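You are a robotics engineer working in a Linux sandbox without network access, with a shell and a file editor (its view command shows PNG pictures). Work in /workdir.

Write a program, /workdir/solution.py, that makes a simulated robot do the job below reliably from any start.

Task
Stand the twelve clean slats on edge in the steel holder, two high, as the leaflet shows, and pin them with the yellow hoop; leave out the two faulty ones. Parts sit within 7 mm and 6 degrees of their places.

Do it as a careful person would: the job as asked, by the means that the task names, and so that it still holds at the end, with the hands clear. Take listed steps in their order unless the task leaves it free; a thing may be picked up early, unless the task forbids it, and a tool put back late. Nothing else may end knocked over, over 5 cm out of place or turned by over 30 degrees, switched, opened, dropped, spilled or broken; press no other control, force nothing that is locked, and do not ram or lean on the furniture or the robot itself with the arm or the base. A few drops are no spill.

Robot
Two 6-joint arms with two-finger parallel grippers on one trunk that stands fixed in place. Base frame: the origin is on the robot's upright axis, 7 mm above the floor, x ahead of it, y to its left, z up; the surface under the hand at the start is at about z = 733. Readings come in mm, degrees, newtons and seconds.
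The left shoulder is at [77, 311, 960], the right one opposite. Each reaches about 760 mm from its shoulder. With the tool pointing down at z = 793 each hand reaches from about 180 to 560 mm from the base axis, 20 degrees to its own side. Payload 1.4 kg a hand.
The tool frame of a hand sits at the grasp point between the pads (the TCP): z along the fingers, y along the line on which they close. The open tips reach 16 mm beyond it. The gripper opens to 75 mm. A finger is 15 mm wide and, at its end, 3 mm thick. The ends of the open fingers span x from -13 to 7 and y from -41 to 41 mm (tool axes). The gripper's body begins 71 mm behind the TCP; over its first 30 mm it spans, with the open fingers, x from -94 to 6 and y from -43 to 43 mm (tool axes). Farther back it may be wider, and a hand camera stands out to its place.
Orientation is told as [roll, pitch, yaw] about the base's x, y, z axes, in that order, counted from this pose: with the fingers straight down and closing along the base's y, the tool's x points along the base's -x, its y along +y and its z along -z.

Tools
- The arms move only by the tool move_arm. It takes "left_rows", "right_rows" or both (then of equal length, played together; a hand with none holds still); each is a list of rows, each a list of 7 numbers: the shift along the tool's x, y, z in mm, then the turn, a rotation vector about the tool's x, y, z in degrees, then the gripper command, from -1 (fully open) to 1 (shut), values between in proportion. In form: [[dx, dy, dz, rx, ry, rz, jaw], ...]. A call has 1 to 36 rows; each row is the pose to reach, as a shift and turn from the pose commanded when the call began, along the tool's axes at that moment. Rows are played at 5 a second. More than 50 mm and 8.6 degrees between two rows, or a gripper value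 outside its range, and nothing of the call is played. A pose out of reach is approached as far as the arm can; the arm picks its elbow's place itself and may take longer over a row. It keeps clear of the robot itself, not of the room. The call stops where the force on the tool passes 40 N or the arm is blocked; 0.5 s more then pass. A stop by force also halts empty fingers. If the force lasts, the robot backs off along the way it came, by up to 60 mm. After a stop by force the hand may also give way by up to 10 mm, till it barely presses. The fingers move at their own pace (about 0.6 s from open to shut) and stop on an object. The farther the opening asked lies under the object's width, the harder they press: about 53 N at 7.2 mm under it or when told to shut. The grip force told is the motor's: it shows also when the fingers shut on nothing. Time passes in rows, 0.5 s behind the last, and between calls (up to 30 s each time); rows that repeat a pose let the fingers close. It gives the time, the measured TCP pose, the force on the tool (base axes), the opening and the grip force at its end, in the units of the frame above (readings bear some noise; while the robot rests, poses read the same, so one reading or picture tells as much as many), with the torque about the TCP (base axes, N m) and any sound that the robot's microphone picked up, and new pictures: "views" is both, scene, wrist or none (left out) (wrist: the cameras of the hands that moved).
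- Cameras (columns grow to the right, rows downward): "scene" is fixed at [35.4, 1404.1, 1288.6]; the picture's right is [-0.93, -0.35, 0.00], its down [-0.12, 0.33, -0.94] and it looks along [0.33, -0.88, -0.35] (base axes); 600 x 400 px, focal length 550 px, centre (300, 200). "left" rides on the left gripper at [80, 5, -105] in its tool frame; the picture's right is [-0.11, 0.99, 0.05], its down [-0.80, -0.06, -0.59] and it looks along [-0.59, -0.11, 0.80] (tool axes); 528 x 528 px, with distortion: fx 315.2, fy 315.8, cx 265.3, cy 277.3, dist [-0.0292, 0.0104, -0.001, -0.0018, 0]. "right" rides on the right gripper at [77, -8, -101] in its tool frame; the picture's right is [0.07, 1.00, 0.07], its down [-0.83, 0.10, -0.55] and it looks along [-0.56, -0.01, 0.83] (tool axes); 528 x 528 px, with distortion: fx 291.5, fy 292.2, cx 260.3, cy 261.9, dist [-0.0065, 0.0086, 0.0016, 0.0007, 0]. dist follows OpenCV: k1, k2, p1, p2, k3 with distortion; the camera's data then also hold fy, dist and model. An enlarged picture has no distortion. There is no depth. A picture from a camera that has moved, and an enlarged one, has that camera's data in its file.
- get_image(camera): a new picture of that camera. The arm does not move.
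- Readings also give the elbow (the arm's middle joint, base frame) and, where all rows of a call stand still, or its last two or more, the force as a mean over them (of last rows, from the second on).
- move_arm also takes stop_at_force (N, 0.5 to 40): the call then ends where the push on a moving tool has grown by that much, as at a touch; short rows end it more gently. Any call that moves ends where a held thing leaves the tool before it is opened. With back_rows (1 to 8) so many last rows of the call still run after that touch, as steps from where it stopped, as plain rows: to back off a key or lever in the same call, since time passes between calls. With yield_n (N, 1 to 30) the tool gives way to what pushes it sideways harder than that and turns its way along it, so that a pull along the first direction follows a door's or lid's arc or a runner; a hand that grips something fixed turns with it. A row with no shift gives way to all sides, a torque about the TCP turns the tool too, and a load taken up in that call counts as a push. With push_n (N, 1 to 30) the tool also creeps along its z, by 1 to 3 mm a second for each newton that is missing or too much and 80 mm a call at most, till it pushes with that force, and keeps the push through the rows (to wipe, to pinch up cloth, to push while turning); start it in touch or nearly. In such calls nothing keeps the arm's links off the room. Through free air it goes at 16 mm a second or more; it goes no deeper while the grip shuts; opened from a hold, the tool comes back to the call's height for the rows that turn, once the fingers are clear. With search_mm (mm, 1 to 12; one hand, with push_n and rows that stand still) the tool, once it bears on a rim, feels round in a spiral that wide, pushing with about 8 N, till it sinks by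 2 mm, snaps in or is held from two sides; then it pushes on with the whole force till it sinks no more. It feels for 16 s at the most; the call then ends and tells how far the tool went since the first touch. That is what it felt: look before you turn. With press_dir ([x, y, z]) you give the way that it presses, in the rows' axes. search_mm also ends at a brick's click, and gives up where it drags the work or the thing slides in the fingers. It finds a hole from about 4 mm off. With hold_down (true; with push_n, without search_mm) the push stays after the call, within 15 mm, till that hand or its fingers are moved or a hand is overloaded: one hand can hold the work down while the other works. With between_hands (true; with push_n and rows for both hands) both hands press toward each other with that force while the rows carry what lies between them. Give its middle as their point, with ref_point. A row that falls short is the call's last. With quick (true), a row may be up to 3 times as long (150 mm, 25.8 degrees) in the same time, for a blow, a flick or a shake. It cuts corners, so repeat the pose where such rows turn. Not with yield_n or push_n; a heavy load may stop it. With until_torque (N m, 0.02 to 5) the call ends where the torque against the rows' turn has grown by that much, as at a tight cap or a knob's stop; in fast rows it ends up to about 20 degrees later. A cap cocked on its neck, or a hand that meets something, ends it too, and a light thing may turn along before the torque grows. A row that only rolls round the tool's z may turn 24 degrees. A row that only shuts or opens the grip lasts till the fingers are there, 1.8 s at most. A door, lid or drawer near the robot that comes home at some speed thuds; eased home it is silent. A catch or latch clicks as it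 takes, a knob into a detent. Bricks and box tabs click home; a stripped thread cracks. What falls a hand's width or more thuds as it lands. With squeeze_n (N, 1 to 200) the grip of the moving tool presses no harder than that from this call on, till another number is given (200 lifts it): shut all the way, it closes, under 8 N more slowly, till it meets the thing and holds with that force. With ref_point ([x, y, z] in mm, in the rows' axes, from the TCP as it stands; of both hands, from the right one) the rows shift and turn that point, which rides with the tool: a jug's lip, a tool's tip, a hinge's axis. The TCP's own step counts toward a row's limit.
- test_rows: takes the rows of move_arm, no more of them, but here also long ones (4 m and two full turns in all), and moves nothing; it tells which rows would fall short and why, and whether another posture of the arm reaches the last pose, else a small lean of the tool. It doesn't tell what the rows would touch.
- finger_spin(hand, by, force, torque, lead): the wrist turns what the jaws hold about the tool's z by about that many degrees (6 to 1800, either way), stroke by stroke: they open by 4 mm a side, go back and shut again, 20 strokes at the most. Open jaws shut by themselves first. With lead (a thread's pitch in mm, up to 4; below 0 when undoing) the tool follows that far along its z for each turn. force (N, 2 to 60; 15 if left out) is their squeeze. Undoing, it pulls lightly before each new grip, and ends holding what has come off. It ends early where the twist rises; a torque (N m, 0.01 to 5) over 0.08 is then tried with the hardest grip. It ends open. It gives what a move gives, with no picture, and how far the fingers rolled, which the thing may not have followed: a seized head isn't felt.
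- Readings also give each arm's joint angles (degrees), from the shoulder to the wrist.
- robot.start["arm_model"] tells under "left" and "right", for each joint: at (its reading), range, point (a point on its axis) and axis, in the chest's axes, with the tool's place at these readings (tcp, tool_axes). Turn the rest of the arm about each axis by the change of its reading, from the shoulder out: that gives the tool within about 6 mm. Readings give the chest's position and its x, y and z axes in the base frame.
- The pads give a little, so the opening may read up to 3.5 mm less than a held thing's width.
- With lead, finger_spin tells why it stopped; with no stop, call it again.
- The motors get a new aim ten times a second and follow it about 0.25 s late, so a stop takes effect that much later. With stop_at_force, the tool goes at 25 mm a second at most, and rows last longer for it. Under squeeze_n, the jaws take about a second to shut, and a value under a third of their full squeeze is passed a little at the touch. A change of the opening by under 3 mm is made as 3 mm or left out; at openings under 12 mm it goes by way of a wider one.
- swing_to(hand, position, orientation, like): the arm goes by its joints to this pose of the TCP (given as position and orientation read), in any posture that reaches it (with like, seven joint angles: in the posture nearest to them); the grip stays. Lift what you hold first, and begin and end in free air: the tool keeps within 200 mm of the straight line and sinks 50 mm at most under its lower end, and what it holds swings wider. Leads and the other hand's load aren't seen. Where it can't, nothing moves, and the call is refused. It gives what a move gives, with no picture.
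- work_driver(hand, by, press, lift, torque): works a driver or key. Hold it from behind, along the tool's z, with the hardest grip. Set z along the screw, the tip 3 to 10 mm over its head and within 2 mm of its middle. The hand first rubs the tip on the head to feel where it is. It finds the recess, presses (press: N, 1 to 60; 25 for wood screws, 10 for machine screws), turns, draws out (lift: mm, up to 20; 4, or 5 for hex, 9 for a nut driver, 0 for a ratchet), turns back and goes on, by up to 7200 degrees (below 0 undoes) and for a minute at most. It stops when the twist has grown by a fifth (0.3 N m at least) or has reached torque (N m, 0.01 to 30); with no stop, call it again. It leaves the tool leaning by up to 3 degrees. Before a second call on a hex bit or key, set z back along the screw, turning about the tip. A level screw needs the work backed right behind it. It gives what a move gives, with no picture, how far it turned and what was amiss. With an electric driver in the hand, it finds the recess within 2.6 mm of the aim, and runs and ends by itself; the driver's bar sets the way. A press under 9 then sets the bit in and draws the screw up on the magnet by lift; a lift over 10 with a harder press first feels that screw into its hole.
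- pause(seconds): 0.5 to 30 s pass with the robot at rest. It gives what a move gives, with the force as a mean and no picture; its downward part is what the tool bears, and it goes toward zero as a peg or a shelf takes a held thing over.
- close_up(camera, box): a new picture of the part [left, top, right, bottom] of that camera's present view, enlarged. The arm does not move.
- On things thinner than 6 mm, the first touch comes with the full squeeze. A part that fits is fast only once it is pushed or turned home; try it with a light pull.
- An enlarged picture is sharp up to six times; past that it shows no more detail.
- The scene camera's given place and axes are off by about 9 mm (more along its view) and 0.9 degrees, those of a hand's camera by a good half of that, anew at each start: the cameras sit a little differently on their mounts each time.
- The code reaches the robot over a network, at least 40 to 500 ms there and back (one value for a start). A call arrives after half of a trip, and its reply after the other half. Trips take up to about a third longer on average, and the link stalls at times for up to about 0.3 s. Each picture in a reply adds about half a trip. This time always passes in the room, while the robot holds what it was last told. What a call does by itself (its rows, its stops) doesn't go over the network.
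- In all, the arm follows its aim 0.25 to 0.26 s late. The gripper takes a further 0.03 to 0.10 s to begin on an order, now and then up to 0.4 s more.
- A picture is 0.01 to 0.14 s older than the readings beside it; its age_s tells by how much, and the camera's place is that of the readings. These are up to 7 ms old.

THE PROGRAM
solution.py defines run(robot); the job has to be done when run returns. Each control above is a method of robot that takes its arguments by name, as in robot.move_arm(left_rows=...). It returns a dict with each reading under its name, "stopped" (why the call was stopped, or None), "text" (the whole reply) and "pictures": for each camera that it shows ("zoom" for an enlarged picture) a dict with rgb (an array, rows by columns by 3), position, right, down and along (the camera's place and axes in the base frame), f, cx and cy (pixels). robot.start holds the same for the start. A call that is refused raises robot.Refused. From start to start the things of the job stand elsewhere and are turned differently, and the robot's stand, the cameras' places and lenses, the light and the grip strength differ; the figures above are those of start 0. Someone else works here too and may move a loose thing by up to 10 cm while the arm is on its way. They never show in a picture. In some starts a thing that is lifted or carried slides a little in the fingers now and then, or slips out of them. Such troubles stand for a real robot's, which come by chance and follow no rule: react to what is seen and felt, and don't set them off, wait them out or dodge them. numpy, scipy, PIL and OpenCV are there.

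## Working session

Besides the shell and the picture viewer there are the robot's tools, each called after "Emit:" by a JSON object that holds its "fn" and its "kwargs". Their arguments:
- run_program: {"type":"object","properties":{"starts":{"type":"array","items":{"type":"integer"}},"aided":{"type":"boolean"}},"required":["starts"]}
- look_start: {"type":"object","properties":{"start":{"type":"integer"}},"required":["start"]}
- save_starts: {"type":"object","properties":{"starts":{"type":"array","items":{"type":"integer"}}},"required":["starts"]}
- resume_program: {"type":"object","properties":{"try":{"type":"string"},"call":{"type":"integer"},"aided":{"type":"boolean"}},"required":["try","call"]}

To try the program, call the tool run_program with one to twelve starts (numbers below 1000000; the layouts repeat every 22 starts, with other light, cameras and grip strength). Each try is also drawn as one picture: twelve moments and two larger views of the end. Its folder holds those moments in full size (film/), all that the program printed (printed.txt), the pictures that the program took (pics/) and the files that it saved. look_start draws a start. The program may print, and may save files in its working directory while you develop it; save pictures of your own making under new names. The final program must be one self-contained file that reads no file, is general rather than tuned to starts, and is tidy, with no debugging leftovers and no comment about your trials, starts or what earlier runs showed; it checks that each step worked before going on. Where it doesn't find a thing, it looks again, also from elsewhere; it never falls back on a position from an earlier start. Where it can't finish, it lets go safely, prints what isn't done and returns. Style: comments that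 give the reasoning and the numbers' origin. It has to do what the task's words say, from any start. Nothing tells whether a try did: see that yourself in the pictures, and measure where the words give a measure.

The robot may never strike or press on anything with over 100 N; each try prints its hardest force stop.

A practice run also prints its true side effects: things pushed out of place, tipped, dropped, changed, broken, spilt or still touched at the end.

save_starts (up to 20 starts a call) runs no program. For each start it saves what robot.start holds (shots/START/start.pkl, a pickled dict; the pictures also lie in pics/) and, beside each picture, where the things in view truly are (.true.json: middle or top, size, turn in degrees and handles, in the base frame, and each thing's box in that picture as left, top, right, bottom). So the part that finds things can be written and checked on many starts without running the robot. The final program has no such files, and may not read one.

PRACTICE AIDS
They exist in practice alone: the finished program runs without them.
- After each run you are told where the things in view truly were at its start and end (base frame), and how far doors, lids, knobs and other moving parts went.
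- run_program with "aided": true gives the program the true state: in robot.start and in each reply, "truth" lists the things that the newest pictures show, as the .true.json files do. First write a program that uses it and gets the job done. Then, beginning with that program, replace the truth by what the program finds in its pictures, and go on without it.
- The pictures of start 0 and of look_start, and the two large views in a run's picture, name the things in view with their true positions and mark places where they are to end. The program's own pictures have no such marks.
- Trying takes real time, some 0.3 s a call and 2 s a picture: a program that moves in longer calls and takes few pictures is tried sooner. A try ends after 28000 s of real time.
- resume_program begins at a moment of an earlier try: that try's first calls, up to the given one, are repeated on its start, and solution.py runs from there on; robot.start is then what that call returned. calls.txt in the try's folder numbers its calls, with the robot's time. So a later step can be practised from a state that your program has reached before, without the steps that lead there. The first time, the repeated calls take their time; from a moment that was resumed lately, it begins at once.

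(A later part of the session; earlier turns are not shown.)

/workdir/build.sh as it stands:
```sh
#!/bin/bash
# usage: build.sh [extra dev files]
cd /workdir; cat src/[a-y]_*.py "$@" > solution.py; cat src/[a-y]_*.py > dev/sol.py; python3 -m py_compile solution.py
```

```bash
cd /workdir && cat src/h_*.py src/i_*.py src/j_*.py
```

```text
# ---------------------------------------------------------------------------
# Slats out of a grip's reach: a hand held flat reaches some 150 mm farther, hooks its
# fingertips over the far edge and rakes them in.
# ---------------------------------------------------------------------------

RAKE_STEP, RAKE_STEPS = 14.0, 12
# Pitch, roll, and how far the tips pass the far edge. Beyond 44 degrees of pitch the hand lies on
# its side, or its camera would touch the bench. Short of the edge the tips drag by friction alone:
# the pads (roll 0) slip by about 15 % of the way, the fingers' backs by 75 %.
RAKE_HANDS = np.array([(35, 0, 9), (38, 0, -15), (44, 0, -22), (44, 0, -35)]
                      + [(pitch, side * 85, hook) for side in (1, -1)
                         for pitch, hook in ((45, 9), (55, 9), (62, 9), (65, 5), (63, -3), (60, -15))])


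class Raker(Stacker):

    def strokes(self, arm, pose, boxes):
        """All strokes by which the arm can rake a slat that lies at `pose`, and where each leaves it."""
        k, foot = self.scene.scale, arm.base[:3, 3]
        side = -np.sign(apply(inv(pose), foot)[Y])          # of the far edge
        along, slant = grid(np.array([-125, -90, -50, 50, 90, 125]) * k, np.array([-90, -55, -28, 0, 28, 55, 90]) * DEG)
        # Pulled near one end, a slat follows like a trailer: its other end hardly moves sideways.
        ahead, across = RAKE_STEP * np.sin(slant), -RAKE_STEP * side * np.cos(slant)
        swing = across * (1 - 0.3 * abs(np.sin(slant))) / (along + np.sign(along) * LENGTH / 2 * k)
        step = shift(along + ahead, across) @ turn(Z, swing) @ shift(-along)
        poses = np.array([pose @ np.linalg.matrix_power(step, n) for n in range(RAKE_STEPS + 1)])
        pitch, roll, hook = RAKE_HANDS.T[..., None, None]
        tips = (poses @ shift(along, side * (WIDTH / 2 * k + hook), THICK / 2 * k - 2))[..., :3, 3]
        outward = unit((tips - foot) * [1, 1, 0])
        tools = (shift(*np.moveaxis(tips, -1, 0)) @ turn(Z, np.arctan2(outward[..., Y], outward[..., X]))
                 @ turn(Y, -pitch * DEG) @ turn(Z, roll * DEG) @ DOWN @ shift(z=2 - TIP_Z))
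        room = distance(apply(poses, Slat.edges[0][::2] * k), boxes).min(-1)
        good = (arm.solve(tools)[1] > 1) & (room >= min(8, room[0, 0] - 1.5))
        good &= (outward * poses[..., :3, Y]).sum(-1) * side > 0.45
        slip = np.where(hook > 0, 0, np.where(roll == 0, 0.15, 0.75))
        good &= np.where(hook > 0, abs(slant) < 60 * DEG,
                         slip * abs(across) * np.arange(RAKE_STEPS + 1)[:, None] < WIDTH * k + hook - 4)
        good = np.logical_and.accumulate(good, 1)
        hand = hand_balls(arm, 0)
        good[good] = gap(moved(tools[good], hand[hand[:, Z] < -25]), boxes + self.scene.bench()) > 3
        effort = np.where(np.logical_and.accumulate(good, 1), pitch / 100 + (9 - hook) / 40 + 4 * slip, np.inf)
        steps, stroke = np.nonzero(np.isfinite(effort.min(0)))
        return Options(poses=np.swapaxes(poses, 0, 1)[stroke], pose=poses[steps, stroke], steps=steps,
                       tools=tools[effort.argmin(0)[steps, stroke], :, stroke],
                       cost=0.6 + steps / 30 + effort.min(0)[steps, stroke] + abs(slant[stroke]) / 2)[steps > 0]

    def plan_raking(self, giver, slat, places, most):
        """A list of at `most` so many (arm, stroke) that get a slat into the giver's reach, or None."""
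        along = np.array([-115, -75, -35]) * self.scene.scale
        along = along[(abs(along[:, None] - places.along) > 52).any(1)][:2]
        flip, along, pitch = grid((0, np.pi), along, np.array([20, 35]) * DEG)
        grips = turn(Z, flip) @ grip_pose(along, pitch, 0)
        boxes = [box for box in self.scene.obstacles(slat) if norm(box[0][:3, 3] - slat.middle) < 600]

        def stretch(poses):
            """How long the arm would have to be for the easiest grip. It is 516 mm long."""
            tools = poses[:, None] @ grips
            q = giver.solve(tools)[0]
            short = norm((giver.tool_at(q) - tools)[..., :3, 3], axis=-1)
            beyond = np.maximum(abs(q - giver.errors[0]) - LIMITS[1] + 4 * DEG, 0)[..., 3:].sum(-1) / DEG
            return (short + 516 * np.cos((q[..., 2] - STRAIGHT) / 2) + 3 * beyond).min(1)

        plans = [(0.0, 0.0, slat.pose, [])]
        for _ in range(most):
            longer = []
            for _, cost, pose, before in plans:
                for arm in self.arms:
                    strokes = self.strokes(arm, pose, boxes)
                    rank = cost + strokes.cost + np.maximum(stretch(strokes.pose) - 460, 0) / 15
                    longer += [(rank[i], cost + strokes.cost[i], strokes.pose[i], before + [(arm, strokes[i])])
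                               for i in np.argsort(rank)[:60]]
            plans = []
            for plan in sorted(longer, key=lambda plan: plan[0]):       # keep the best that differ
                if len(plans) < 10 and all(abs(apply(plan[2] - kept[2], SLAT_POINTS)).max() > 25 for kept in plans):
                    plans.append(plan)
            for _, _, pose, plan in plans[:5]:
                if stretch(pose[None]) < 490 and self.pair_up(giver, self.pick_options(giver, slat, pose), places):
                    return plan
        return None

    def bring_nearer(self, giver, slat, places):
        """Do the next step that brings a slat into the giver's reach, if there is one."""
        scene = self.scene
        plan = self.plan_raking(giver, slat, places, 2)
        if not plan:
            loose, scene.loose = scene.loose, [slat]
            plan = self.plan_raking(giver, slat, places, 5)
            scene.loose = loose
            if not plan:
                return False
            swept = [box for _, stroke in plan for pose in stroke.poses[stroke.steps::-2]
                     for box in Slat(pose, scene.scale).boxes()]
            for other in loose:
                if other is not slat and gap(moved(other.pose, other.balls * scene.scale), swept) < 10:
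                    return self.set_aside(giver, other, swept)
        self.rake(plan[0][0], slat, plan[0][1])
        return True

    def set_aside(self, arm, slat, swept):
        """Lay a slat as near by as it can be while well clear of the boxes `swept`."""
        scene = self.scene
        x, y, angle = grid(np.arange(-100, 41, 20), np.arange(-300, 301, 20), np.arange(-30, 31, 15) * DEG)
        poses = shift(x, y) @ slat.pose @ turn(Z, angle)
        balls = moved(poses, slat.balls * scene.scale)
        # No slat starts nearer to the bench's front edge than 200 mm before the holder; it's at 290.
        good = (gap(balls, scene.obstacles(slat)) > 25) & (apply(inv(scene.holder.pose), balls[..., :3])[..., X].min(1) > -215)
        good &= (gap(balls + [0, 0, 60, 0], TRUNK) > 15) & (gap(balls, swept) > 25)
        cost = np.hypot(x, y) + 150 * abs(angle) + 400 * lack(gap(balls, swept), 70)
        scene.borrowed.setdefault(slat, slat.pose)
        return self.shift_slat(arm, slat, Options(pose=poses, cost=cost)[good].best(150).pose)

    def shift_slat(self, arm, slat, poses):
        """Carry a slat to the first of the poses that the arm can lay it at, if there is one."""
        picks = self.pick_options(arm, slat, slat.pose)
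        for pose in poses:
            tools = pose @ inv(slat.pose) @ picks.tool
            ways = picks[:].in_reach(arm, tools, tools @ shift(z=-50))
            ways = ways[gap(lower_balls(arm, ways.q, 60), self.scene.obstacles(slat) + TRUNK) > 3].best()
            if len(ways):
                tool = pose @ inv(slat.pose) @ ways.tool[0]
                self.pick(arm, slat, ways[0])
                self.lay_down(arm, tool, pose)
                return True
        return False

    def lay_down(self, arm, tool, pose):
        slat = arm.held
        self.travel(arm, shift(z=12) @ tool @ shift(z=-25))
        self.line(arm, tool, mm=10, touching=True)
        self.grip(arm, arm.opening + 12)
        arm.held, slat.pose, slat.lying = None, pose, True
        self.scene.loose.append(slat)
        self.line(arm, tool @ shift(z=-50))
        self.find_again(arm, slat)

    def rake(self, arm, slat, stroke):
        tools = stroke.tools[:stroke.steps + 1]
        press = np.array([0, 0, -3.0])      # about twice the slat's weight keeps the fingers on the edge
        self.set_jaw(arm, 0)
        self.travel(arm, shift(z=22) @ tools[0] @ shift(z=-25))
        self.line(arm, shift(z=12) @ tools[0])
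        self.line(arm, tools[0], force=press)
        self.line(arm, *tools[1:], mm=8, force=press + 2 * unit(tools[-1, :3, 3] - tools[0, :3, 3]))
        slat.pose = stroke.pose
        self.line(arm, shift(z=18) @ tools[-1], shift(z=30) @ tools[-1] @ shift(z=-20), touching=True)
        self.find_again(arm, slat)

    def find_again(self, arm, slat):
        """Look for a slat that has been moved to about its pose."""
        scene = self.scene
        self.view_from(arm, apply(slat.pose, SLAT_POINTS * 1.3), (-0.3, 0, 1), 300, scene.obstacles(*scene.loose))
        scene.lose(slat)
        scene.update_slats([self.look(arm)])
        if scene.astray:
            self.look_again()


# ---------------------------------------------------------------------------
# The hoop: its legs have 1.5 mm of play in the holes, and their round ends find in from about 3 mm
# ---------------------------------------------------------------------------

HOLE_DEPTH = 24.5
HOOP_POINTS = np.stack(grid((-98, 98), (-12, 12), (-172, -150, -80, 5)), -1)       # to have in view


class Pinner(Raker):

    def hoop_place(self, lift, x=0.0, y=0.0):
        """The upright hoop with its legs' ends `lift` mm over the holes."""
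        return self.scene.holder.pose @ shift(x, y, (BEARER_Z + LEG_LENGTH) * self.scene.scale + lift)

    def over_stack(self):
        """Where the legs clear the posts by 35 mm, on their way down the stack's open side."""
        return 105 * self.scene.scale + 35, -38, -25

    def legs_ends(self, pose):
        """Where the legs of a hoop at `pose` end, counted from the holes' mouths."""
        k = self.scene.scale
        return apply(inv(self.scene.holder.pose) @ pose, (0, 0, -LEG_LENGTH * k)) - [0, 0, BEARER_Z * k]

    def measure_hoop(self, eye):
        """Find the hoop near where it should be, in two enlarged views some 60 degrees apart."""
        scene, hoop, views = self.scene, self.scene.hoop, []
        points = apply(hoop.pose, HOOP_POINTS * hoop.scale)
        directions = [(-1, 0.6 * eye.side, 0.8), (0.1, eye.side, 0.8)]
        for direction in sorted(directions, key=lambda way: (hoop.middle - eye.tool[:3, 3]) @ unit(np.array(way))):
            self.view_from(eye, points, direction, 270, scene.obstacles(hoop), unlike=views)
            views.append(self.look(eye, points))
        hand = hand_boxes(self.other(eye))
        if self.other(eye).held:
            for view in views:
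                scene.register(view, scene.obstacles(scene.holder) + hand)
        screens = scene.obstacles(hoop) + hand
        x, y, z, roll, pitch = grid(np.arange(-12, 13, 4), (-4, 0, 4), (-4, 0, 4), *[np.arange(-12, 13, 1.5) * DEG] * 2)
        poses = hoop.pose @ shift(x, y, z) @ turn(Y, pitch) @ turn(X, roll)
        seen = Hoop(poses[np.argmax(sum(contrast(Edges(view, hoop, screens), poses, 3) for view in views))], hoop.scale)
        if agreement(fit(seen, views, spread(4, 3), (5, 3, 2), screens), 60) < 0.5:
            return False
        hoop.pose = seen.pose
        return True

    def hoop_grips(self, arm):
        """Grips on the sleeve, from any side of it, with which the arm reaches the holes too."""
        scene = self.scene
        flip, along, pitch, roll = grid((0, np.pi), (0, -20), np.arange(0, 61, 5) * DEG, np.arange(-100, 101, 5) * DEG)
        pose = scene.hoop.pose @ turn(Z, flip)
        # Deep between the fingers, since the sleeve creeps outward; if it lies on the bench, as deep as they get.
        grip = turn(X, roll) @ shift(along) @ turn(Y, -pitch) @ DOWN @ shift(z=6)
        lowest = apply(pose @ grip, corners((-6, -15, TIP_Z), (7, 15, TIP_Z)))[..., Z].min(1)
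        back = np.maximum(scene.bench_z + 1 - lowest, 0) / np.cos(pitch)
        grip = grip @ shift(z=-back)
        options = Options(pose=pose, tool=pose @ grip, cost=pitch ** 2 + roll ** 2 + abs(along) / 100 + back / 3)
        stations = (pose, shift(z=120) @ pose, self.hoop_place(*self.over_stack()), self.hoop_place(-25, 0, -25))
        options = options.in_reach(arm, *[station @ grip for station in stations], options.tool @ shift(z=-50))
        balls = lower_balls(arm, options.q, 40)
        return options[(gap(balls, scene.obstacles(scene.hoop) + TRUNK) > 5) & (gap(balls, scene.bench()) > 0)
                       & (gap(balls[:, -1:], scene.hoop.boxes() + scene.bench()) > 8)].best()

    def take_hoop(self):
        """The left hand is the first choice: that leaves the holder's open side to the right camera."""
        hoop = self.scene.hoop
        ways = {arm: self.hoop_grips(arm) for arm in self.arms}
        arm = min(self.arms, key=lambda arm: ways[arm].cost.min(initial=np.inf) - 2 * arm.side)
        if not len(ways[arm]):
            raise Trouble("no hand gets at the hoop")
        way = ways[arm][0]
        self.set_jaw(arm, 40)
        self.travel(arm, way.tool @ shift(z=-50))
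        self.settle(arm, way.tool, (3, 1.5, 2), way.tool, 4)
        self.shut_on(arm, 2 * SLEEVE_RADIUS)
        arm.held, arm.in_hand = hoop, inv(arm.tool) @ way.pose
        arm.in_hand[Y, 3] = 0
        self.line(arm, shift(z=70) @ way.tool, mm=8, touching=True)
        return arm

    def bring_hoop(self, arm):
        """Over the posts and the stack, then down the stack's open side."""
        grip = inv(arm.in_hand)
        self.travel(arm, self.hoop_place(*self.over_stack()) @ grip)
        self.line(arm, self.hoop_place(100, 0, -25) @ grip, self.hoop_place(22, 0, -14) @ grip)

    def lower_hoop(self, arm, x, y):
        """Try the legs at one spot with about 3 N; pressed harder on the rim, the hoop would fold over."""
        grip, ends = inv(arm.in_hand), apply(arm.in_hand, (0, 0, -LEG_LENGTH * self.scene.scale))
        for lift in (11, 9, 7, 5, 3.5):     # in small steps, so that no joint has to turn back
            self.line(arm, self.hoop_place(lift, x, y) @ grip)
        self.settle(arm, self.hoop_place(2.5, x, y) @ grip, (1.2, 1.2, 3), self.scene.holder.pose, 4, ends)
        for lift, stir in ((-1, 0), (-5, 0), (-8, 4), (-11, 7)):
            ring = [self.hoop_place(lift, x + stir * np.cos(a), y + stir * np.sin(a)) for a in np.arange(0, 6.3, 0.9)]
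            self.line(arm, *np.array(ring + [self.hoop_place(lift, x, y)]) @ grip, mm=3, touching=True)
            if self.legs_ends(arm.tool @ arm.in_hand)[Z] < -5:
                self.line(arm, self.hoop_place(-HOLE_DEPTH - 6) @ grip, mm=4, touching=True)
                return self.legs_ends(arm.tool @ arm.in_hand)[Z] < -14
        return False

    def insert_hoop(self, arm):
        """Look, try and look again, till the legs are seen to be in. Later tries feel round the holes."""
        hoop = arm.held
        for x, y in ((0, 0), (0, 0), (-2, 0), (0, 2), (2, 0), (0, -2), (-3, 2), (3, 2), (3, -2), (-3, -2)):
            for _ in range(3):
                self.settle(arm, self.hoop_place(14, 0, -3) @ inv(arm.in_hand), 3)
                if self.measure_held_hoop(arm) < 6:
                    break
            if self.lower_hoop(arm, x, y):
                self.measure_held_hoop(arm)
                *aside, lift = self.legs_ends(hoop.pose)
                if norm(aside) < 12 and lift < -12:
                    return
            self.line(arm, shift(z=14 - self.legs_ends(arm.tool @ arm.in_hand)[Z]) @ arm.tool, mm=8, touching=True)
        raise Trouble("the hoop's legs don't go into the holes")

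    def measure_held_hoop(self, arm):
        """Find how the hoop hangs in the fingers. Gives how far its legs' ends were off."""
        hoop = arm.held
        hoop.pose = expected = arm.tool @ arm.in_hand
        if not self.measure_hoop(self.other(arm)):
            raise Trouble("the hoop in the hand can't be made out")
        arm.in_hand = inv(arm.tool) @ hoop.pose
        return norm(self.legs_ends(hoop.pose) - self.legs_ends(expected))

    def release_hoop(self, arm):
        """Leave it leaning on the slats, by 2 degrees; the other way, the holes' play would allow 8."""
        depth = self.legs_ends(arm.held.pose)[Z] - 3
        self.line(arm, self.hoop_place(depth, 0, 5) @ turn(X, -2 * DEG) @ inv(arm.in_hand), mm=3,
                  force=self.scene.holder.pose[:3, Y])
        arm.held.pose = self.hoop_place(-HOLE_DEPTH * self.scene.scale, 0, 4) @ turn(X, -1.5 * DEG)
        self.grip(arm, 40)
        arm.held = None
        self.line(arm, arm.tool @ shift(z=-50), mm=12)

    def pinned(self):
        """Only in the holes can the legs end this low this near to them: the bearers are 28 mm wide."""
        hoop = self.scene.hoop
        if not hoop or any(arm.held is hoop for arm in self.arms):
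            return False
        *aside, lift = self.legs_ends(hoop.pose)
        return norm(aside) < 12 and lift < 5 - HOLE_DEPTH * hoop.scale and hoop.pose[Z, Z] > np.cos(4 * DEG)

    def check_hoop(self):
        hoop = self.scene.hoop
        if not (hoop and self.measure_hoop(self.left if self.legs_ends(hoop.pose)[Y] > 100 else self.right)):
            self.scene.hoop = None
            raise Trouble("the hoop isn't where it was")

    def pin(self):
        self.check_hoop()
        if not self.pinned():
            arm = self.take_hoop()
            self.bring_hoop(arm)
            self.insert_hoop(arm)
            self.release_hoop(arm)
            self.check_hoop()
        if not self.pinned():
            raise Trouble("the hoop doesn't stand upright in its holes")


# ---------------------------------------------------------------------------
# The job
# ---------------------------------------------------------------------------

class Job(Pinner):

    def choose(self):
        """The arm that picks, the slat, and how to pick it up and place it; or None after raking one nearer.

        Each hand fills the three places of a layer that are nearer to it, with slats from the other side.
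        """
        scene, index = self.scene, len(self.scene.stack)
        clean = [slat for slat in scene.loose if slat not in scene.faulty()]
        fallen = [slat for slat in clean if not slat.lying]
        givers = self.arms[::-1] if index % 6 < 3 else self.arms
        for giver, slats in ([(giver, fallen) for giver in givers]
                             + [(giver, [slat for slat in clean if self.aside(slat, giver) > 0]) for giver in givers]
                             + [(giver, [slat for slat in clean if self.aside(slat, giver) < 0]) for giver in givers]):
            taker, ways = self.other(giver), []
            places = self.place_options(taker, index) if slats else []
            for slat in slats if len(places) else []:
                if slat.on_edge:
                    picks = self.edge_options(taker, slat, places)
                    ways += [(taker, slat, picks[0], places[picks.place[0]])] if len(picks) else []
                elif pair := self.pair_up(giver, self.pick_options(giver, slat, slat.pose), places):
                    ways.append((giver, slat, *pair))
            if ways:        # near ones first: that clears the bench under the way of the others
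                return min(ways, key=lambda way: way[2].cost + way[3].cost + self.aside(way[1], giver) / 100)
            for slat in sorted(slats, key=lambda slat: norm(slat.middle - giver.base[:3, 3])):
                if slat.lying and len(places) and self.bring_nearer(giver, slat, places):
                    return None
        raise Trouble("no clean slat is within reach")

    def aside(self, slat, arm):
        """How far a slat lies to that arm's side of the stack."""
        return (apply(inv(self.scene.holder.pose), slat.middle)[Y] - 80) * arm.side

    def add_slat(self):
        for _ in range(15):
            chosen = self.choose()
            if chosen:
                arm, slat, pick, place = chosen
                on_edge = slat.on_edge
                self.pick(arm, slat, pick)
                if not on_edge:
                    self.hand_over(arm, place.grip)
                    arm = self.other(arm)
                self.place(arm, place)
                return self.true_up(len(self.scene.stack) - 1)
        raise Trouble("raking brings no slat within reach")

    def out_of_place(self):
        """The faulty slats that had to make way and aren't back yet."""
        return [slat for slat, home in self.scene.borrowed.items() if slat in self.scene.faulty()
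                and (norm(slat.middle - home[:3, 3]) > 25 or abs(slat.pose[:3, X] @ home[:3, X]) < np.cos(15 * DEG))]

    def put_back(self):
        for slat in self.out_of_place()[::-1]:
            home = self.scene.borrowed[slat]
            arm = min(self.arms, key=lambda arm: norm(arm.base[:3, 3] - home[:3, 3]))
            if slat not in self.scene.loose or not self.shift_slat(arm, slat, [home, home @ turn(Z, np.pi)]):
                raise Trouble("a faulty slat can't be carried back")
        if self.out_of_place():
            raise Trouble("a faulty slat isn't back in its place")

    def put_down(self, arm):
        """Lay what a hand holds on the nearest bare bench, on whichever side of it suits the grip."""
        scene, thing = self.scene, arm.held
        x, y, yaw, roll, lift = grid(np.arange(-120, 121, 40), np.arange(-600, 761, 40), np.arange(0, 360, 20) * DEG,
                                     np.array([90, 270] if thing is scene.hoop else [0, 90, 180, 270]) * DEG, (0, 10, 20))
        height = abs(turn(X, roll)[:, Z, :3]) @ thing.shape[0][1] * scene.scale
        pose = scene.holder.pose @ shift(x, y, height + lift) @ turn(Z, yaw) @ turn(X, roll)
        tool = pose @ inv(arm.in_hand)
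        options = Options(pose=pose, tool=tool, cost=norm((tool - arm.tool)[:, :3, 3], axis=1) / 200 + lift / 2)
        options = options.in_reach(arm, tool, shift(z=50) @ tool, tool @ shift(z=-40))
        balls = moved(options.pose, thing.balls * scene.scale)
        homes = [box for home in scene.borrowed.values() for box in Slat(home, scene.scale).boxes()]
        room = gap(balls, scene.obstacles(thing) + scene.unsurveyed() + homes)
        options.cost += 5 * lack(room, 60) + abs(options.q - arm.q).max(1) / (90 * DEG)
        on_bench = apply(inv(scene.holder.pose), balls[..., :3])[..., X].min(1) > -215
        options = options[(room > 12) & on_bench].best(600)
        balls = lower_balls(arm, options.q, arm.opening + 14)
        options = options[(gap(balls, scene.obstacles(thing) + TRUNK) > 8) & (gap(balls, scene.bench()) > 0)]
        if not len(options):
            raise Trouble("there is no bare bench within reach")
        self.travel(arm, shift(z=50) @ options.tool[0])
        self.line(arm, shift(z=-3) @ options.tool[0], mm=8, touching=True)

    def let_go(self, arm):
        """Open the fingers if they are shut on something, and draw back from whatever is near."""
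        if arm.jaw == 1 and arm.opening > 5:
            self.grip(arm, arm.opening + 10)
        if arm.held and arm.held is not self.other(arm).held:
            self.scene.lose(arm.held)
        arm.held = None
        back, up = grid((45, 20, 0), (45, 20, 0))
        tools = shift(z=up) @ arm.tool @ shift(z=-back)
        options = Options(tool=tools, cost=-back / 100).in_reach(arm, tools)
        if len(options):
            options.cost -= np.minimum(self.clearance(arm, options.q), 2 * MARGIN) / 10
            self.line(arm, options.best().tool[0], mm=12, touching=True)

    def clear_hands(self):
        """Get both hands empty and out of the way, whatever they were at."""
        for arm in self.arms:
            if not arm.held or arm.opening < 5 or arm.held is self.other(arm).held:
                with suppress(*self.mishaps):
                    self.let_go(arm)
        for arm in sorted(self.arms, key=lambda arm: bool(arm.held)):
            if arm.held:
                self.put_down(arm)
                self.let_go(arm)
            with suppress(*self.mishaps):
                self.park(arm)
        for arm in self.arms:
            self.park(arm)

    def recover(self):
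        """After a mishap, see how everything stands now."""
        scene = self.scene
        self.clear_hands()
        if not scene.surveyed:
            return
        if scene.astray and len(scene.stack) < 12:
            # A slat that slipped out over the holder may have landed on edge by its place.
            slat = scene.astray.pop()
            slat.pose, slat.lying = self.slot(len(scene.stack)) @ ON_EDGE, False
            scene.stack.append(slat)
        while scene.stack and self.inspect(len(scene.stack) - 1) is None:
            scene.lose(scene.stack[-1])
        self.look_again()
        if not scene.hoop or any(not slat.lying for slat in scene.astray):
            raise Trouble("something that has fallen can't be found, and may lie in the hands' way")
        if scene.stack:
            self.true_up(len(scene.stack) - 1)

    def persist(self, step, done):
        """Repeat a step till `done`. After a mishap, look again and vary the way; give up after five in a row."""
        mishaps = 0
        while mishaps < 5:
            try:
                if mishaps:
                    self.recover()
                if done():
                    return True
                step()
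                mishaps = 0
            except self.mishaps as mishap:
                print("Mishap:", mishap)
                mishaps += 1
            for arm in self.arms:
                arm.whim = 0.4 * mishaps
        return False

    def work(self):
        if self.persist(self.survey, lambda: self.scene.surveyed):
            if self.persist(self.add_slat, lambda: len(self.scene.stack) == 12):
                with suppress(*self.mishaps):
                    self.true_up(5)         # work on the upper row may have loosened the lower one
                self.persist(self.pin, self.pinned)
            self.persist(self.put_back, lambda: not self.out_of_place())

    def undone(self):
        checks = ((len(self.scene.stack) < 12, f"only {len(self.scene.stack)} of the 12 slats stand in the holder"),
                  (not self.pinned(), "the hoop doesn't pin them"),
                  (self.out_of_place(), "a faulty slat isn't back in its place"),
                  (any(arm.held for arm in self.arms), "a hand found nowhere to lay down what it holds"))
        return [text for failed, text in checks if failed]


def run(robot):
    job = Job(robot)
    job.work()
    for _ in range(3):
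        with suppress(*job.mishaps):
            job.clear_hands()
            break
    print("Not done: " + "; ".join(job.undone()) if job.undone() else "Done: twelve slats stand in the holder, pinned.")
```

```bash
cd /workdir && cat dev/hook.py dev/log.py dev/t_fault.py dev/faults.txt dev/off.py dev/ed.py && ./build.sh dev/hook.py dev/log.py
```

```text
# ---- dev hooks ----
import pickle as _pk, time as _time, os as _os, traceback as _tb
np.set_printoptions(precision=1, suppress=True, linewidth=200)
class Logged:
    def __init__(s, robot, keep=False):
        s.robot = robot; s.start = robot.start; s.Refused = robot.Refused; s.log = [('start', {}, robot.start)]; s.keep = keep; s.n = 0; s.truth = None; s.t = 0
    def __getattr__(s, name):
        if name.startswith('__'): raise AttributeError(name)
        def f(**k):
            s.n += 1
            try: r = getattr(s.robot, name)(**k)
            except s.robot.Refused as e:
                print('REFUSED', s.n, name, str(e)[:200]); raise
            if s.keep: s.log.append((name, k, r))
            if r.get('pictures') and r.get('truth') is not None: s.truth = r['truth']
            s.t = r.get('time', s.t)
            if r.get('stopped'): print('STOP', s.n, r['stopped'])
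            if name not in ('get_image', 'close_up'):
              for l in r['text'].split('\n'):
                if l.strip() and not l.startswith(('left_', 'right_', 'time', 'chest')) and 'allow a turn' not in l and 'of its own' not in l and 'stops so far' not in l: print('   >', s.n, l[:200])
            return r
        return f
    def save(s): _pk.dump(s.log, open('log.pkl', 'wb'))
def save_state(m, extra=None):
    """state for resume_program at call number R.n"""
    R = m.robot; d = {k: v for k, v in vars(m).items() if k not in ('robot', 'mishaps')}
    _dump((d, R.start, R.n, extra), open(f'state_{R.n}.pkl', 'wb')); print(f'[state {R.n} t={R.t}]')
class _P(_pk.Pickler):
    def persistent_id(s, o):
        return o.__name__ if isinstance(o, type) and globals().get(o.__name__) is o and o.__module__ == Arm.__module__ else None
class _U(_pk.Unpickler):
    def persistent_load(s, n): return globals()[n]
def _dump(o, f): _P(f).dump(o); f.close()
def _load(p): return _U(open(p, 'rb')).load()
def load_state(cls, robot, path):
    d, start, n, extra = _load(path)
    R = Logged(robot) if robot else type('R', (), {})()
    R.start = start; R.n = n
    m = cls.__new__(cls); vars(m).update(d); m.robot = R; m.mishaps = (Trouble, robot.Refused) if robot else (Trouble,)
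    return m, extra
def overlay(found, name=None):
    ims = {}
    for e in found:
        im = ims.setdefault(id(e.view), np.ascontiguousarray(e.view.rgb[..., ::-1] * (0.75 + .25 * e.view.clear[..., None])).astype(np.uint8))
        if not len(e.local): continue
        for p, f, a in zip(e.view.project(apply(e.thing.pose, e.local))[0], e.found, e.agree()):
            cv2.circle(im, tuple(int(v) for v in np.clip(p * 16, -1e5, 1e5)), 28, (0, 255, 0) if a else (0, 255, 255) if f else (0, 0, 255), -1, cv2.LINE_AA, 4)
    ims = list(ims.values())
    if name:
        for i, im in enumerate(ims): cv2.imwrite(f'{name}_{i}.jpg', im)
    return ims
# ---- dev logging ----
import builtins as _b
_logf = open('log.txt', 'w', buffering=1)
def print(*a, **k): _b.print(*a, file=_logf, **k)
def _say(*a): print(*a); _b.print(*a)
def _wrap(cls, name, before=None, after=None):
    f = getattr(cls, name)
    def g(self, *a, **k):
        b = before(self, *a, **k) if before else None
        r = f(self, *a, **k)
        if after: after(self, r, b, *a, **k)
        return r
    setattr(cls, name, g)
def _p(m, *a): print(f'{m.robot.n:4d} {m.robot.t:5.0f}', *a)
_fit = fit; _last = []
def fit(*a, **k):
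    r = _fit(*a, **k); _last[:] = r; return r
def _ov(m, tag): overlay(_last, f'ov{m.robot.n:04d}{tag}')
def _mh(m, r, b, arm, views, *a, **k):
    f = [Edges(v, arm.held, m.scene.obstacles(arm.held) + hand_boxes(arm)).find(2) for v in views]
    _p(m, '  held', arm.name, r, to_step(arm.in_hand @ inv(b)) / spread(1, 1), [(int(e.agree().sum()), len(e.found)) for e in f], 'open', arm.opening)
    overlay(f, f'ov{m.robot.n:04d}h')
def _small(views):
    vs = [copy(v) for v in views]
    for v in vs: v.rgb = v.rgb.astype(np.uint8)
    return vs
_wrap(Surveyor, 'measure_held', lambda m, arm, views, *a, **k: (_dump((m.scene, arm, _small(views)), open(f'held_{m.robot.n}.pkl', 'wb')), arm.in_hand)[1], _mh)
_wrap(Stacker, 'pick', lambda m, arm, slat, way: _p(m, 'pick', arm.name, slat.middle, 'along', way.along.round(), 'spare', way.spare.round(1)))
_wrap(Stacker, 'place', lambda m, arm, way: _p(m, ' place', len(m.scene.stack), arm.name, 'along', way.along.round(), 'out', way.out.round(1), 'spare', way.spare.round(1)))
_wrap(Surveyor, 'sight', None, lambda m, r, b, arm, slat: _p(m, '  sight', slat.pose[:3, :3].T @ r[:3, 3], round(agreement(_last), 2), 'bend', round((arm.q[2] - STRAIGHT) / DEG)))
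_wrap(Stacker, 'push', lambda m, *a: _p(m, '  push', *a))
_wrap(Stacker, 'inspect', None, lambda m, r, b, i: (_p(m, '  seen', i, r if r is None else r / spread(1, 1), round(agreement(_last), 2), len(_last[0].found)), _ov(m, 'i')))
_wrap(Raker, 'rake', lambda m, arm, slat, st: _p(m, 'rake', arm.name, slat.middle, '->', st.pose[:3, 3], st.steps))
_wrap(Raker, 'lay_down', lambda m, arm, tool, pose: _p(m, ' lay', pose[:3, 3]))
_wrap(Scene, 'update_slats', lambda s, v: list(s.loose), lambda s, r, b, v: print('           update gone', [x.middle[:2] for x in b if x not in s.loose], 'new', [(x.middle[:2], round(x.flaw, 2)) for x in s.loose if x not in b], 'missing', s.missing()))
_wrap(Surveyor, 'survey', None, lambda m, r, b: (_p(m, 'survey k', round(m.scene.scale, 3), 'z', round(m.scene.bench_z, 1), 'n', len(m.scene.loose), 'flaws', sorted(round(s.flaw, 2) for s in m.scene.loose)[-3:], 'holder', m.scene.holder and m.scene.holder.middle, 'hoop', m.scene.hoop and m.scene.hoop.middle), save_state(m)))
_wrap(Job, 'add_slat', None, lambda m, r, b: save_state(m))
def _ends(m, arm): return m.legs_ends(arm.tool @ arm.in_hand)
_wrap(Pinner, 'measure_hoop', lambda m, e: m.scene.hoop.pose, lambda m, r, b, e: (_p(m, '  hoop', e.name, r, to_step(inv(b) @ m.scene.hoop.pose) / spread(1, 1), [(int(f.agree().sum()), len(f.found)) for f in _last], 'ends', m.legs_ends(m.scene.hoop.pose), 'tilt', to_step(inv(m.scene.holder.pose) @ m.scene.hoop.pose)[3:] / DEG), _ov(m, 'h'), _dump((m.scene, m.other(e), b, _small([f.view for f in _last])), open(f'hoop_{m.robot.n}.pkl', 'wb'))))
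_wrap(Pinner, 'lower_hoop', None, lambda m, r, b, arm, x, y: _p(m, '  lower', x, y, r, _ends(m, arm)))
_Tr = Trouble.__init__
def _print(*a, **k):
    _b.print(*a, file=_logf, **k)
    if a and str(a[0]).startswith(('Mishap', 'Done', 'Not done')):
        import sys; e = sys.exc_info()[2]; w = '>'.join(f.name for f in _tb.extract_tb(e)[1:] if f.name != 'g') if e else ''
        _b.print(*a, w); _b.print('  @', w, file=_logf)
print = _print
_wrap(Job, 'recover', lambda m: _p(m, 'RECOVER'), lambda m, r, b: (_p(m, 'recovered', len(m.scene.stack), 'astray', len(m.scene.astray), 'odd', [to_step(s.pose) / spread(1, 1) for s in m.scene.loose if not s.lying], 'hoop', m.scene.hoop and to_step(m.scene.hoop.pose) / spread(1, 1)), save_state(m)))
_wrap(Job, 'put_down', lambda m, arm: _p(m, 'put down', arm.name))
_ffn = [0]
def _ff(s, views):
    _ffn[0] += 1; _dump((s, None, _small(views)), open(f'fallen_{_ffn[0]}.pkl', 'wb'))
for _n in ('find_fallen_slat', 'find_fallen_hoop'): _wrap(Scene, _n, _ff, lambda s, r, b, v: print('           fallen', _ffn[0], r and to_step(r.pose) / spread(1, 1)))
_run = run
def run(robot):
    t = _time.time()
    try: _run(Logged(robot))
    except Exception as e:
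        print(_tb.format_exc()); _say('EXC', repr(e), '>'.join(f.name for f in _tb.extract_tb(e.__traceback__)[2:] if f.name != 'g'))
    _say('real', round(_time.time() - t), 'cpu', round(_time.process_time()))
# ---- dev: injected faults ----
_rng = np.random.default_rng(int(_time.time() * 1e6) % 2**31 + _os.getpid())
_KINDS = open('/workdir/dev/faults.txt').read().split('\n')[0].split()
_AT = [int(x) for x in open('/workdir/dev/faults.txt').read().split('\n')[1].split()]
_plan = {i + int(_rng.integers(3)): str(_rng.choice(_KINDS)) for i in _AT}
def _due(m, kind):
    n = len(m.scene.stack)
    if _plan.get(n) == kind:
        del _plan[n]; _say('FAULT', kind, n, m.robot.n); return True
def _drop(m, arm):
    m.grip(arm, arm.opening + 14); m.grip(arm, 0)
    raise Trouble('injected')
def _hook(cls, name, pre=None, post=None):
    f = getattr(cls, name)
    def g(m, *a, **k):
        if pre: pre(m, *a, **k)
        r = f(m, *a, **k)
        if post: post(m, *a, **k)
        return r
    setattr(cls, name, g)
def _f_lift(m, arm, *a):
    if _due(m, 'lift'): _drop(m, arm)
def _f_held(m, arm, *a):
    if _due(m, 'meet' if arm.opening > 30 else 'above'): _drop(m, arm)
def _f_way(m, arm, way):
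    if _due(m, 'way'):
        path = m.route(arm, arm.solve(m.offset(-20, -20, 55) @ way.stand @ ON_EDGE @ inv(arm.in_hand))[0], 12)
        m.follow({arm: path[:int(len(path) * _rng.uniform(0.4, 0.9))]}); _drop(m, arm)
    if _due(m, 'hold'): raise Trouble('injected')
def _f_moved(m, arm, slat, way):
    if _due(m, 'moved'):
        a = _rng.uniform(0, 6.3); d = shift(*_rng.uniform(30, 90) * np.array([-abs(np.cos(a)), np.sin(a)]))
        slat.pose, way.pose, way.tool = d @ slat.pose, d @ way.pose, d @ way.tool
_hook(Stacker, 'pick', _f_moved, _f_lift)
_hook(Surveyor, 'measure_held', _f_held)
_hook(Stacker, 'place', _f_way)
lift meet above way hold moved
0 3 6 9
import sys,json,glob,re,pickle,time;sys.path.insert(0,'/workdir/dev')
exec(open('/workdir/dev/sol.py').read()+open('/workdir/dev/hook.py').read())
from mont import mont
def state(run,n=None):
    d=f'/workdir/runs/{run}';ns=sorted(int(re.findall(r'state_(\d+)',f)[0]) for f in glob.glob(d+'/state_*'))
    return load_state(Job,None,f'{d}/state_{max(x for x in ns if n is None or x<=n)}.pkl')[0]
def pics(run): return sorted(glob.glob(f'/workdir/runs/{run}/pics/*.png'),key=lambda f:int(re.findall(r'pics/(\d+)',f)[0]))
def fview(m,f,opening=75,arm=None):
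    j=json.load(open(f[:-4]+'.json'));j['rgb']=cv2.imread(f)[...,::-1]
    arm=arm or (m.left if 'left' in f else m.right);arm.opening=opening
    if 'zoom' not in f: arm.told_tool=camera_pose(j)@inv(arm.told_mount);arm.motors=unchain(arm.told_base,arm.told_tool)[0];arm.lag=arm.lag*0
    return View(arm,j)
def truth(f): return json.load(open(f[:-4]+'.true.json'))['things']
def frame(sc,s):
    "scene -> truth"
    from lay import layout
    H,k,T=layout(s);A=np.array([x.middle for x in sc.loose]);B=np.array([min(T,key=lambda t:norm(t['centre']-a))['centre'] for a in A])
    a,b=A-A.mean(0),B-B.mean(0);th=np.arctan2((a[:,0]*b[:,1]-a[:,1]*b[:,0]).sum(),(a*b).sum())
    return shift(*B.mean(0))@turn(Z,th)@shift(*-A.mean(0))
load=_load
def sub(p,a,b):
    p='/workdir/'+p;s=open(p).read();assert s.count(a)>=1,(p,a);open(p,'w').write(s.replace(a,b))
def between(p,a,b,new):
    p='/workdir/'+p;s=open(p).read();i=s.index(a);j=s.index(b,i+1) if b else len(s);open(p,'w').write(s[:i]+new+s[j:])
```

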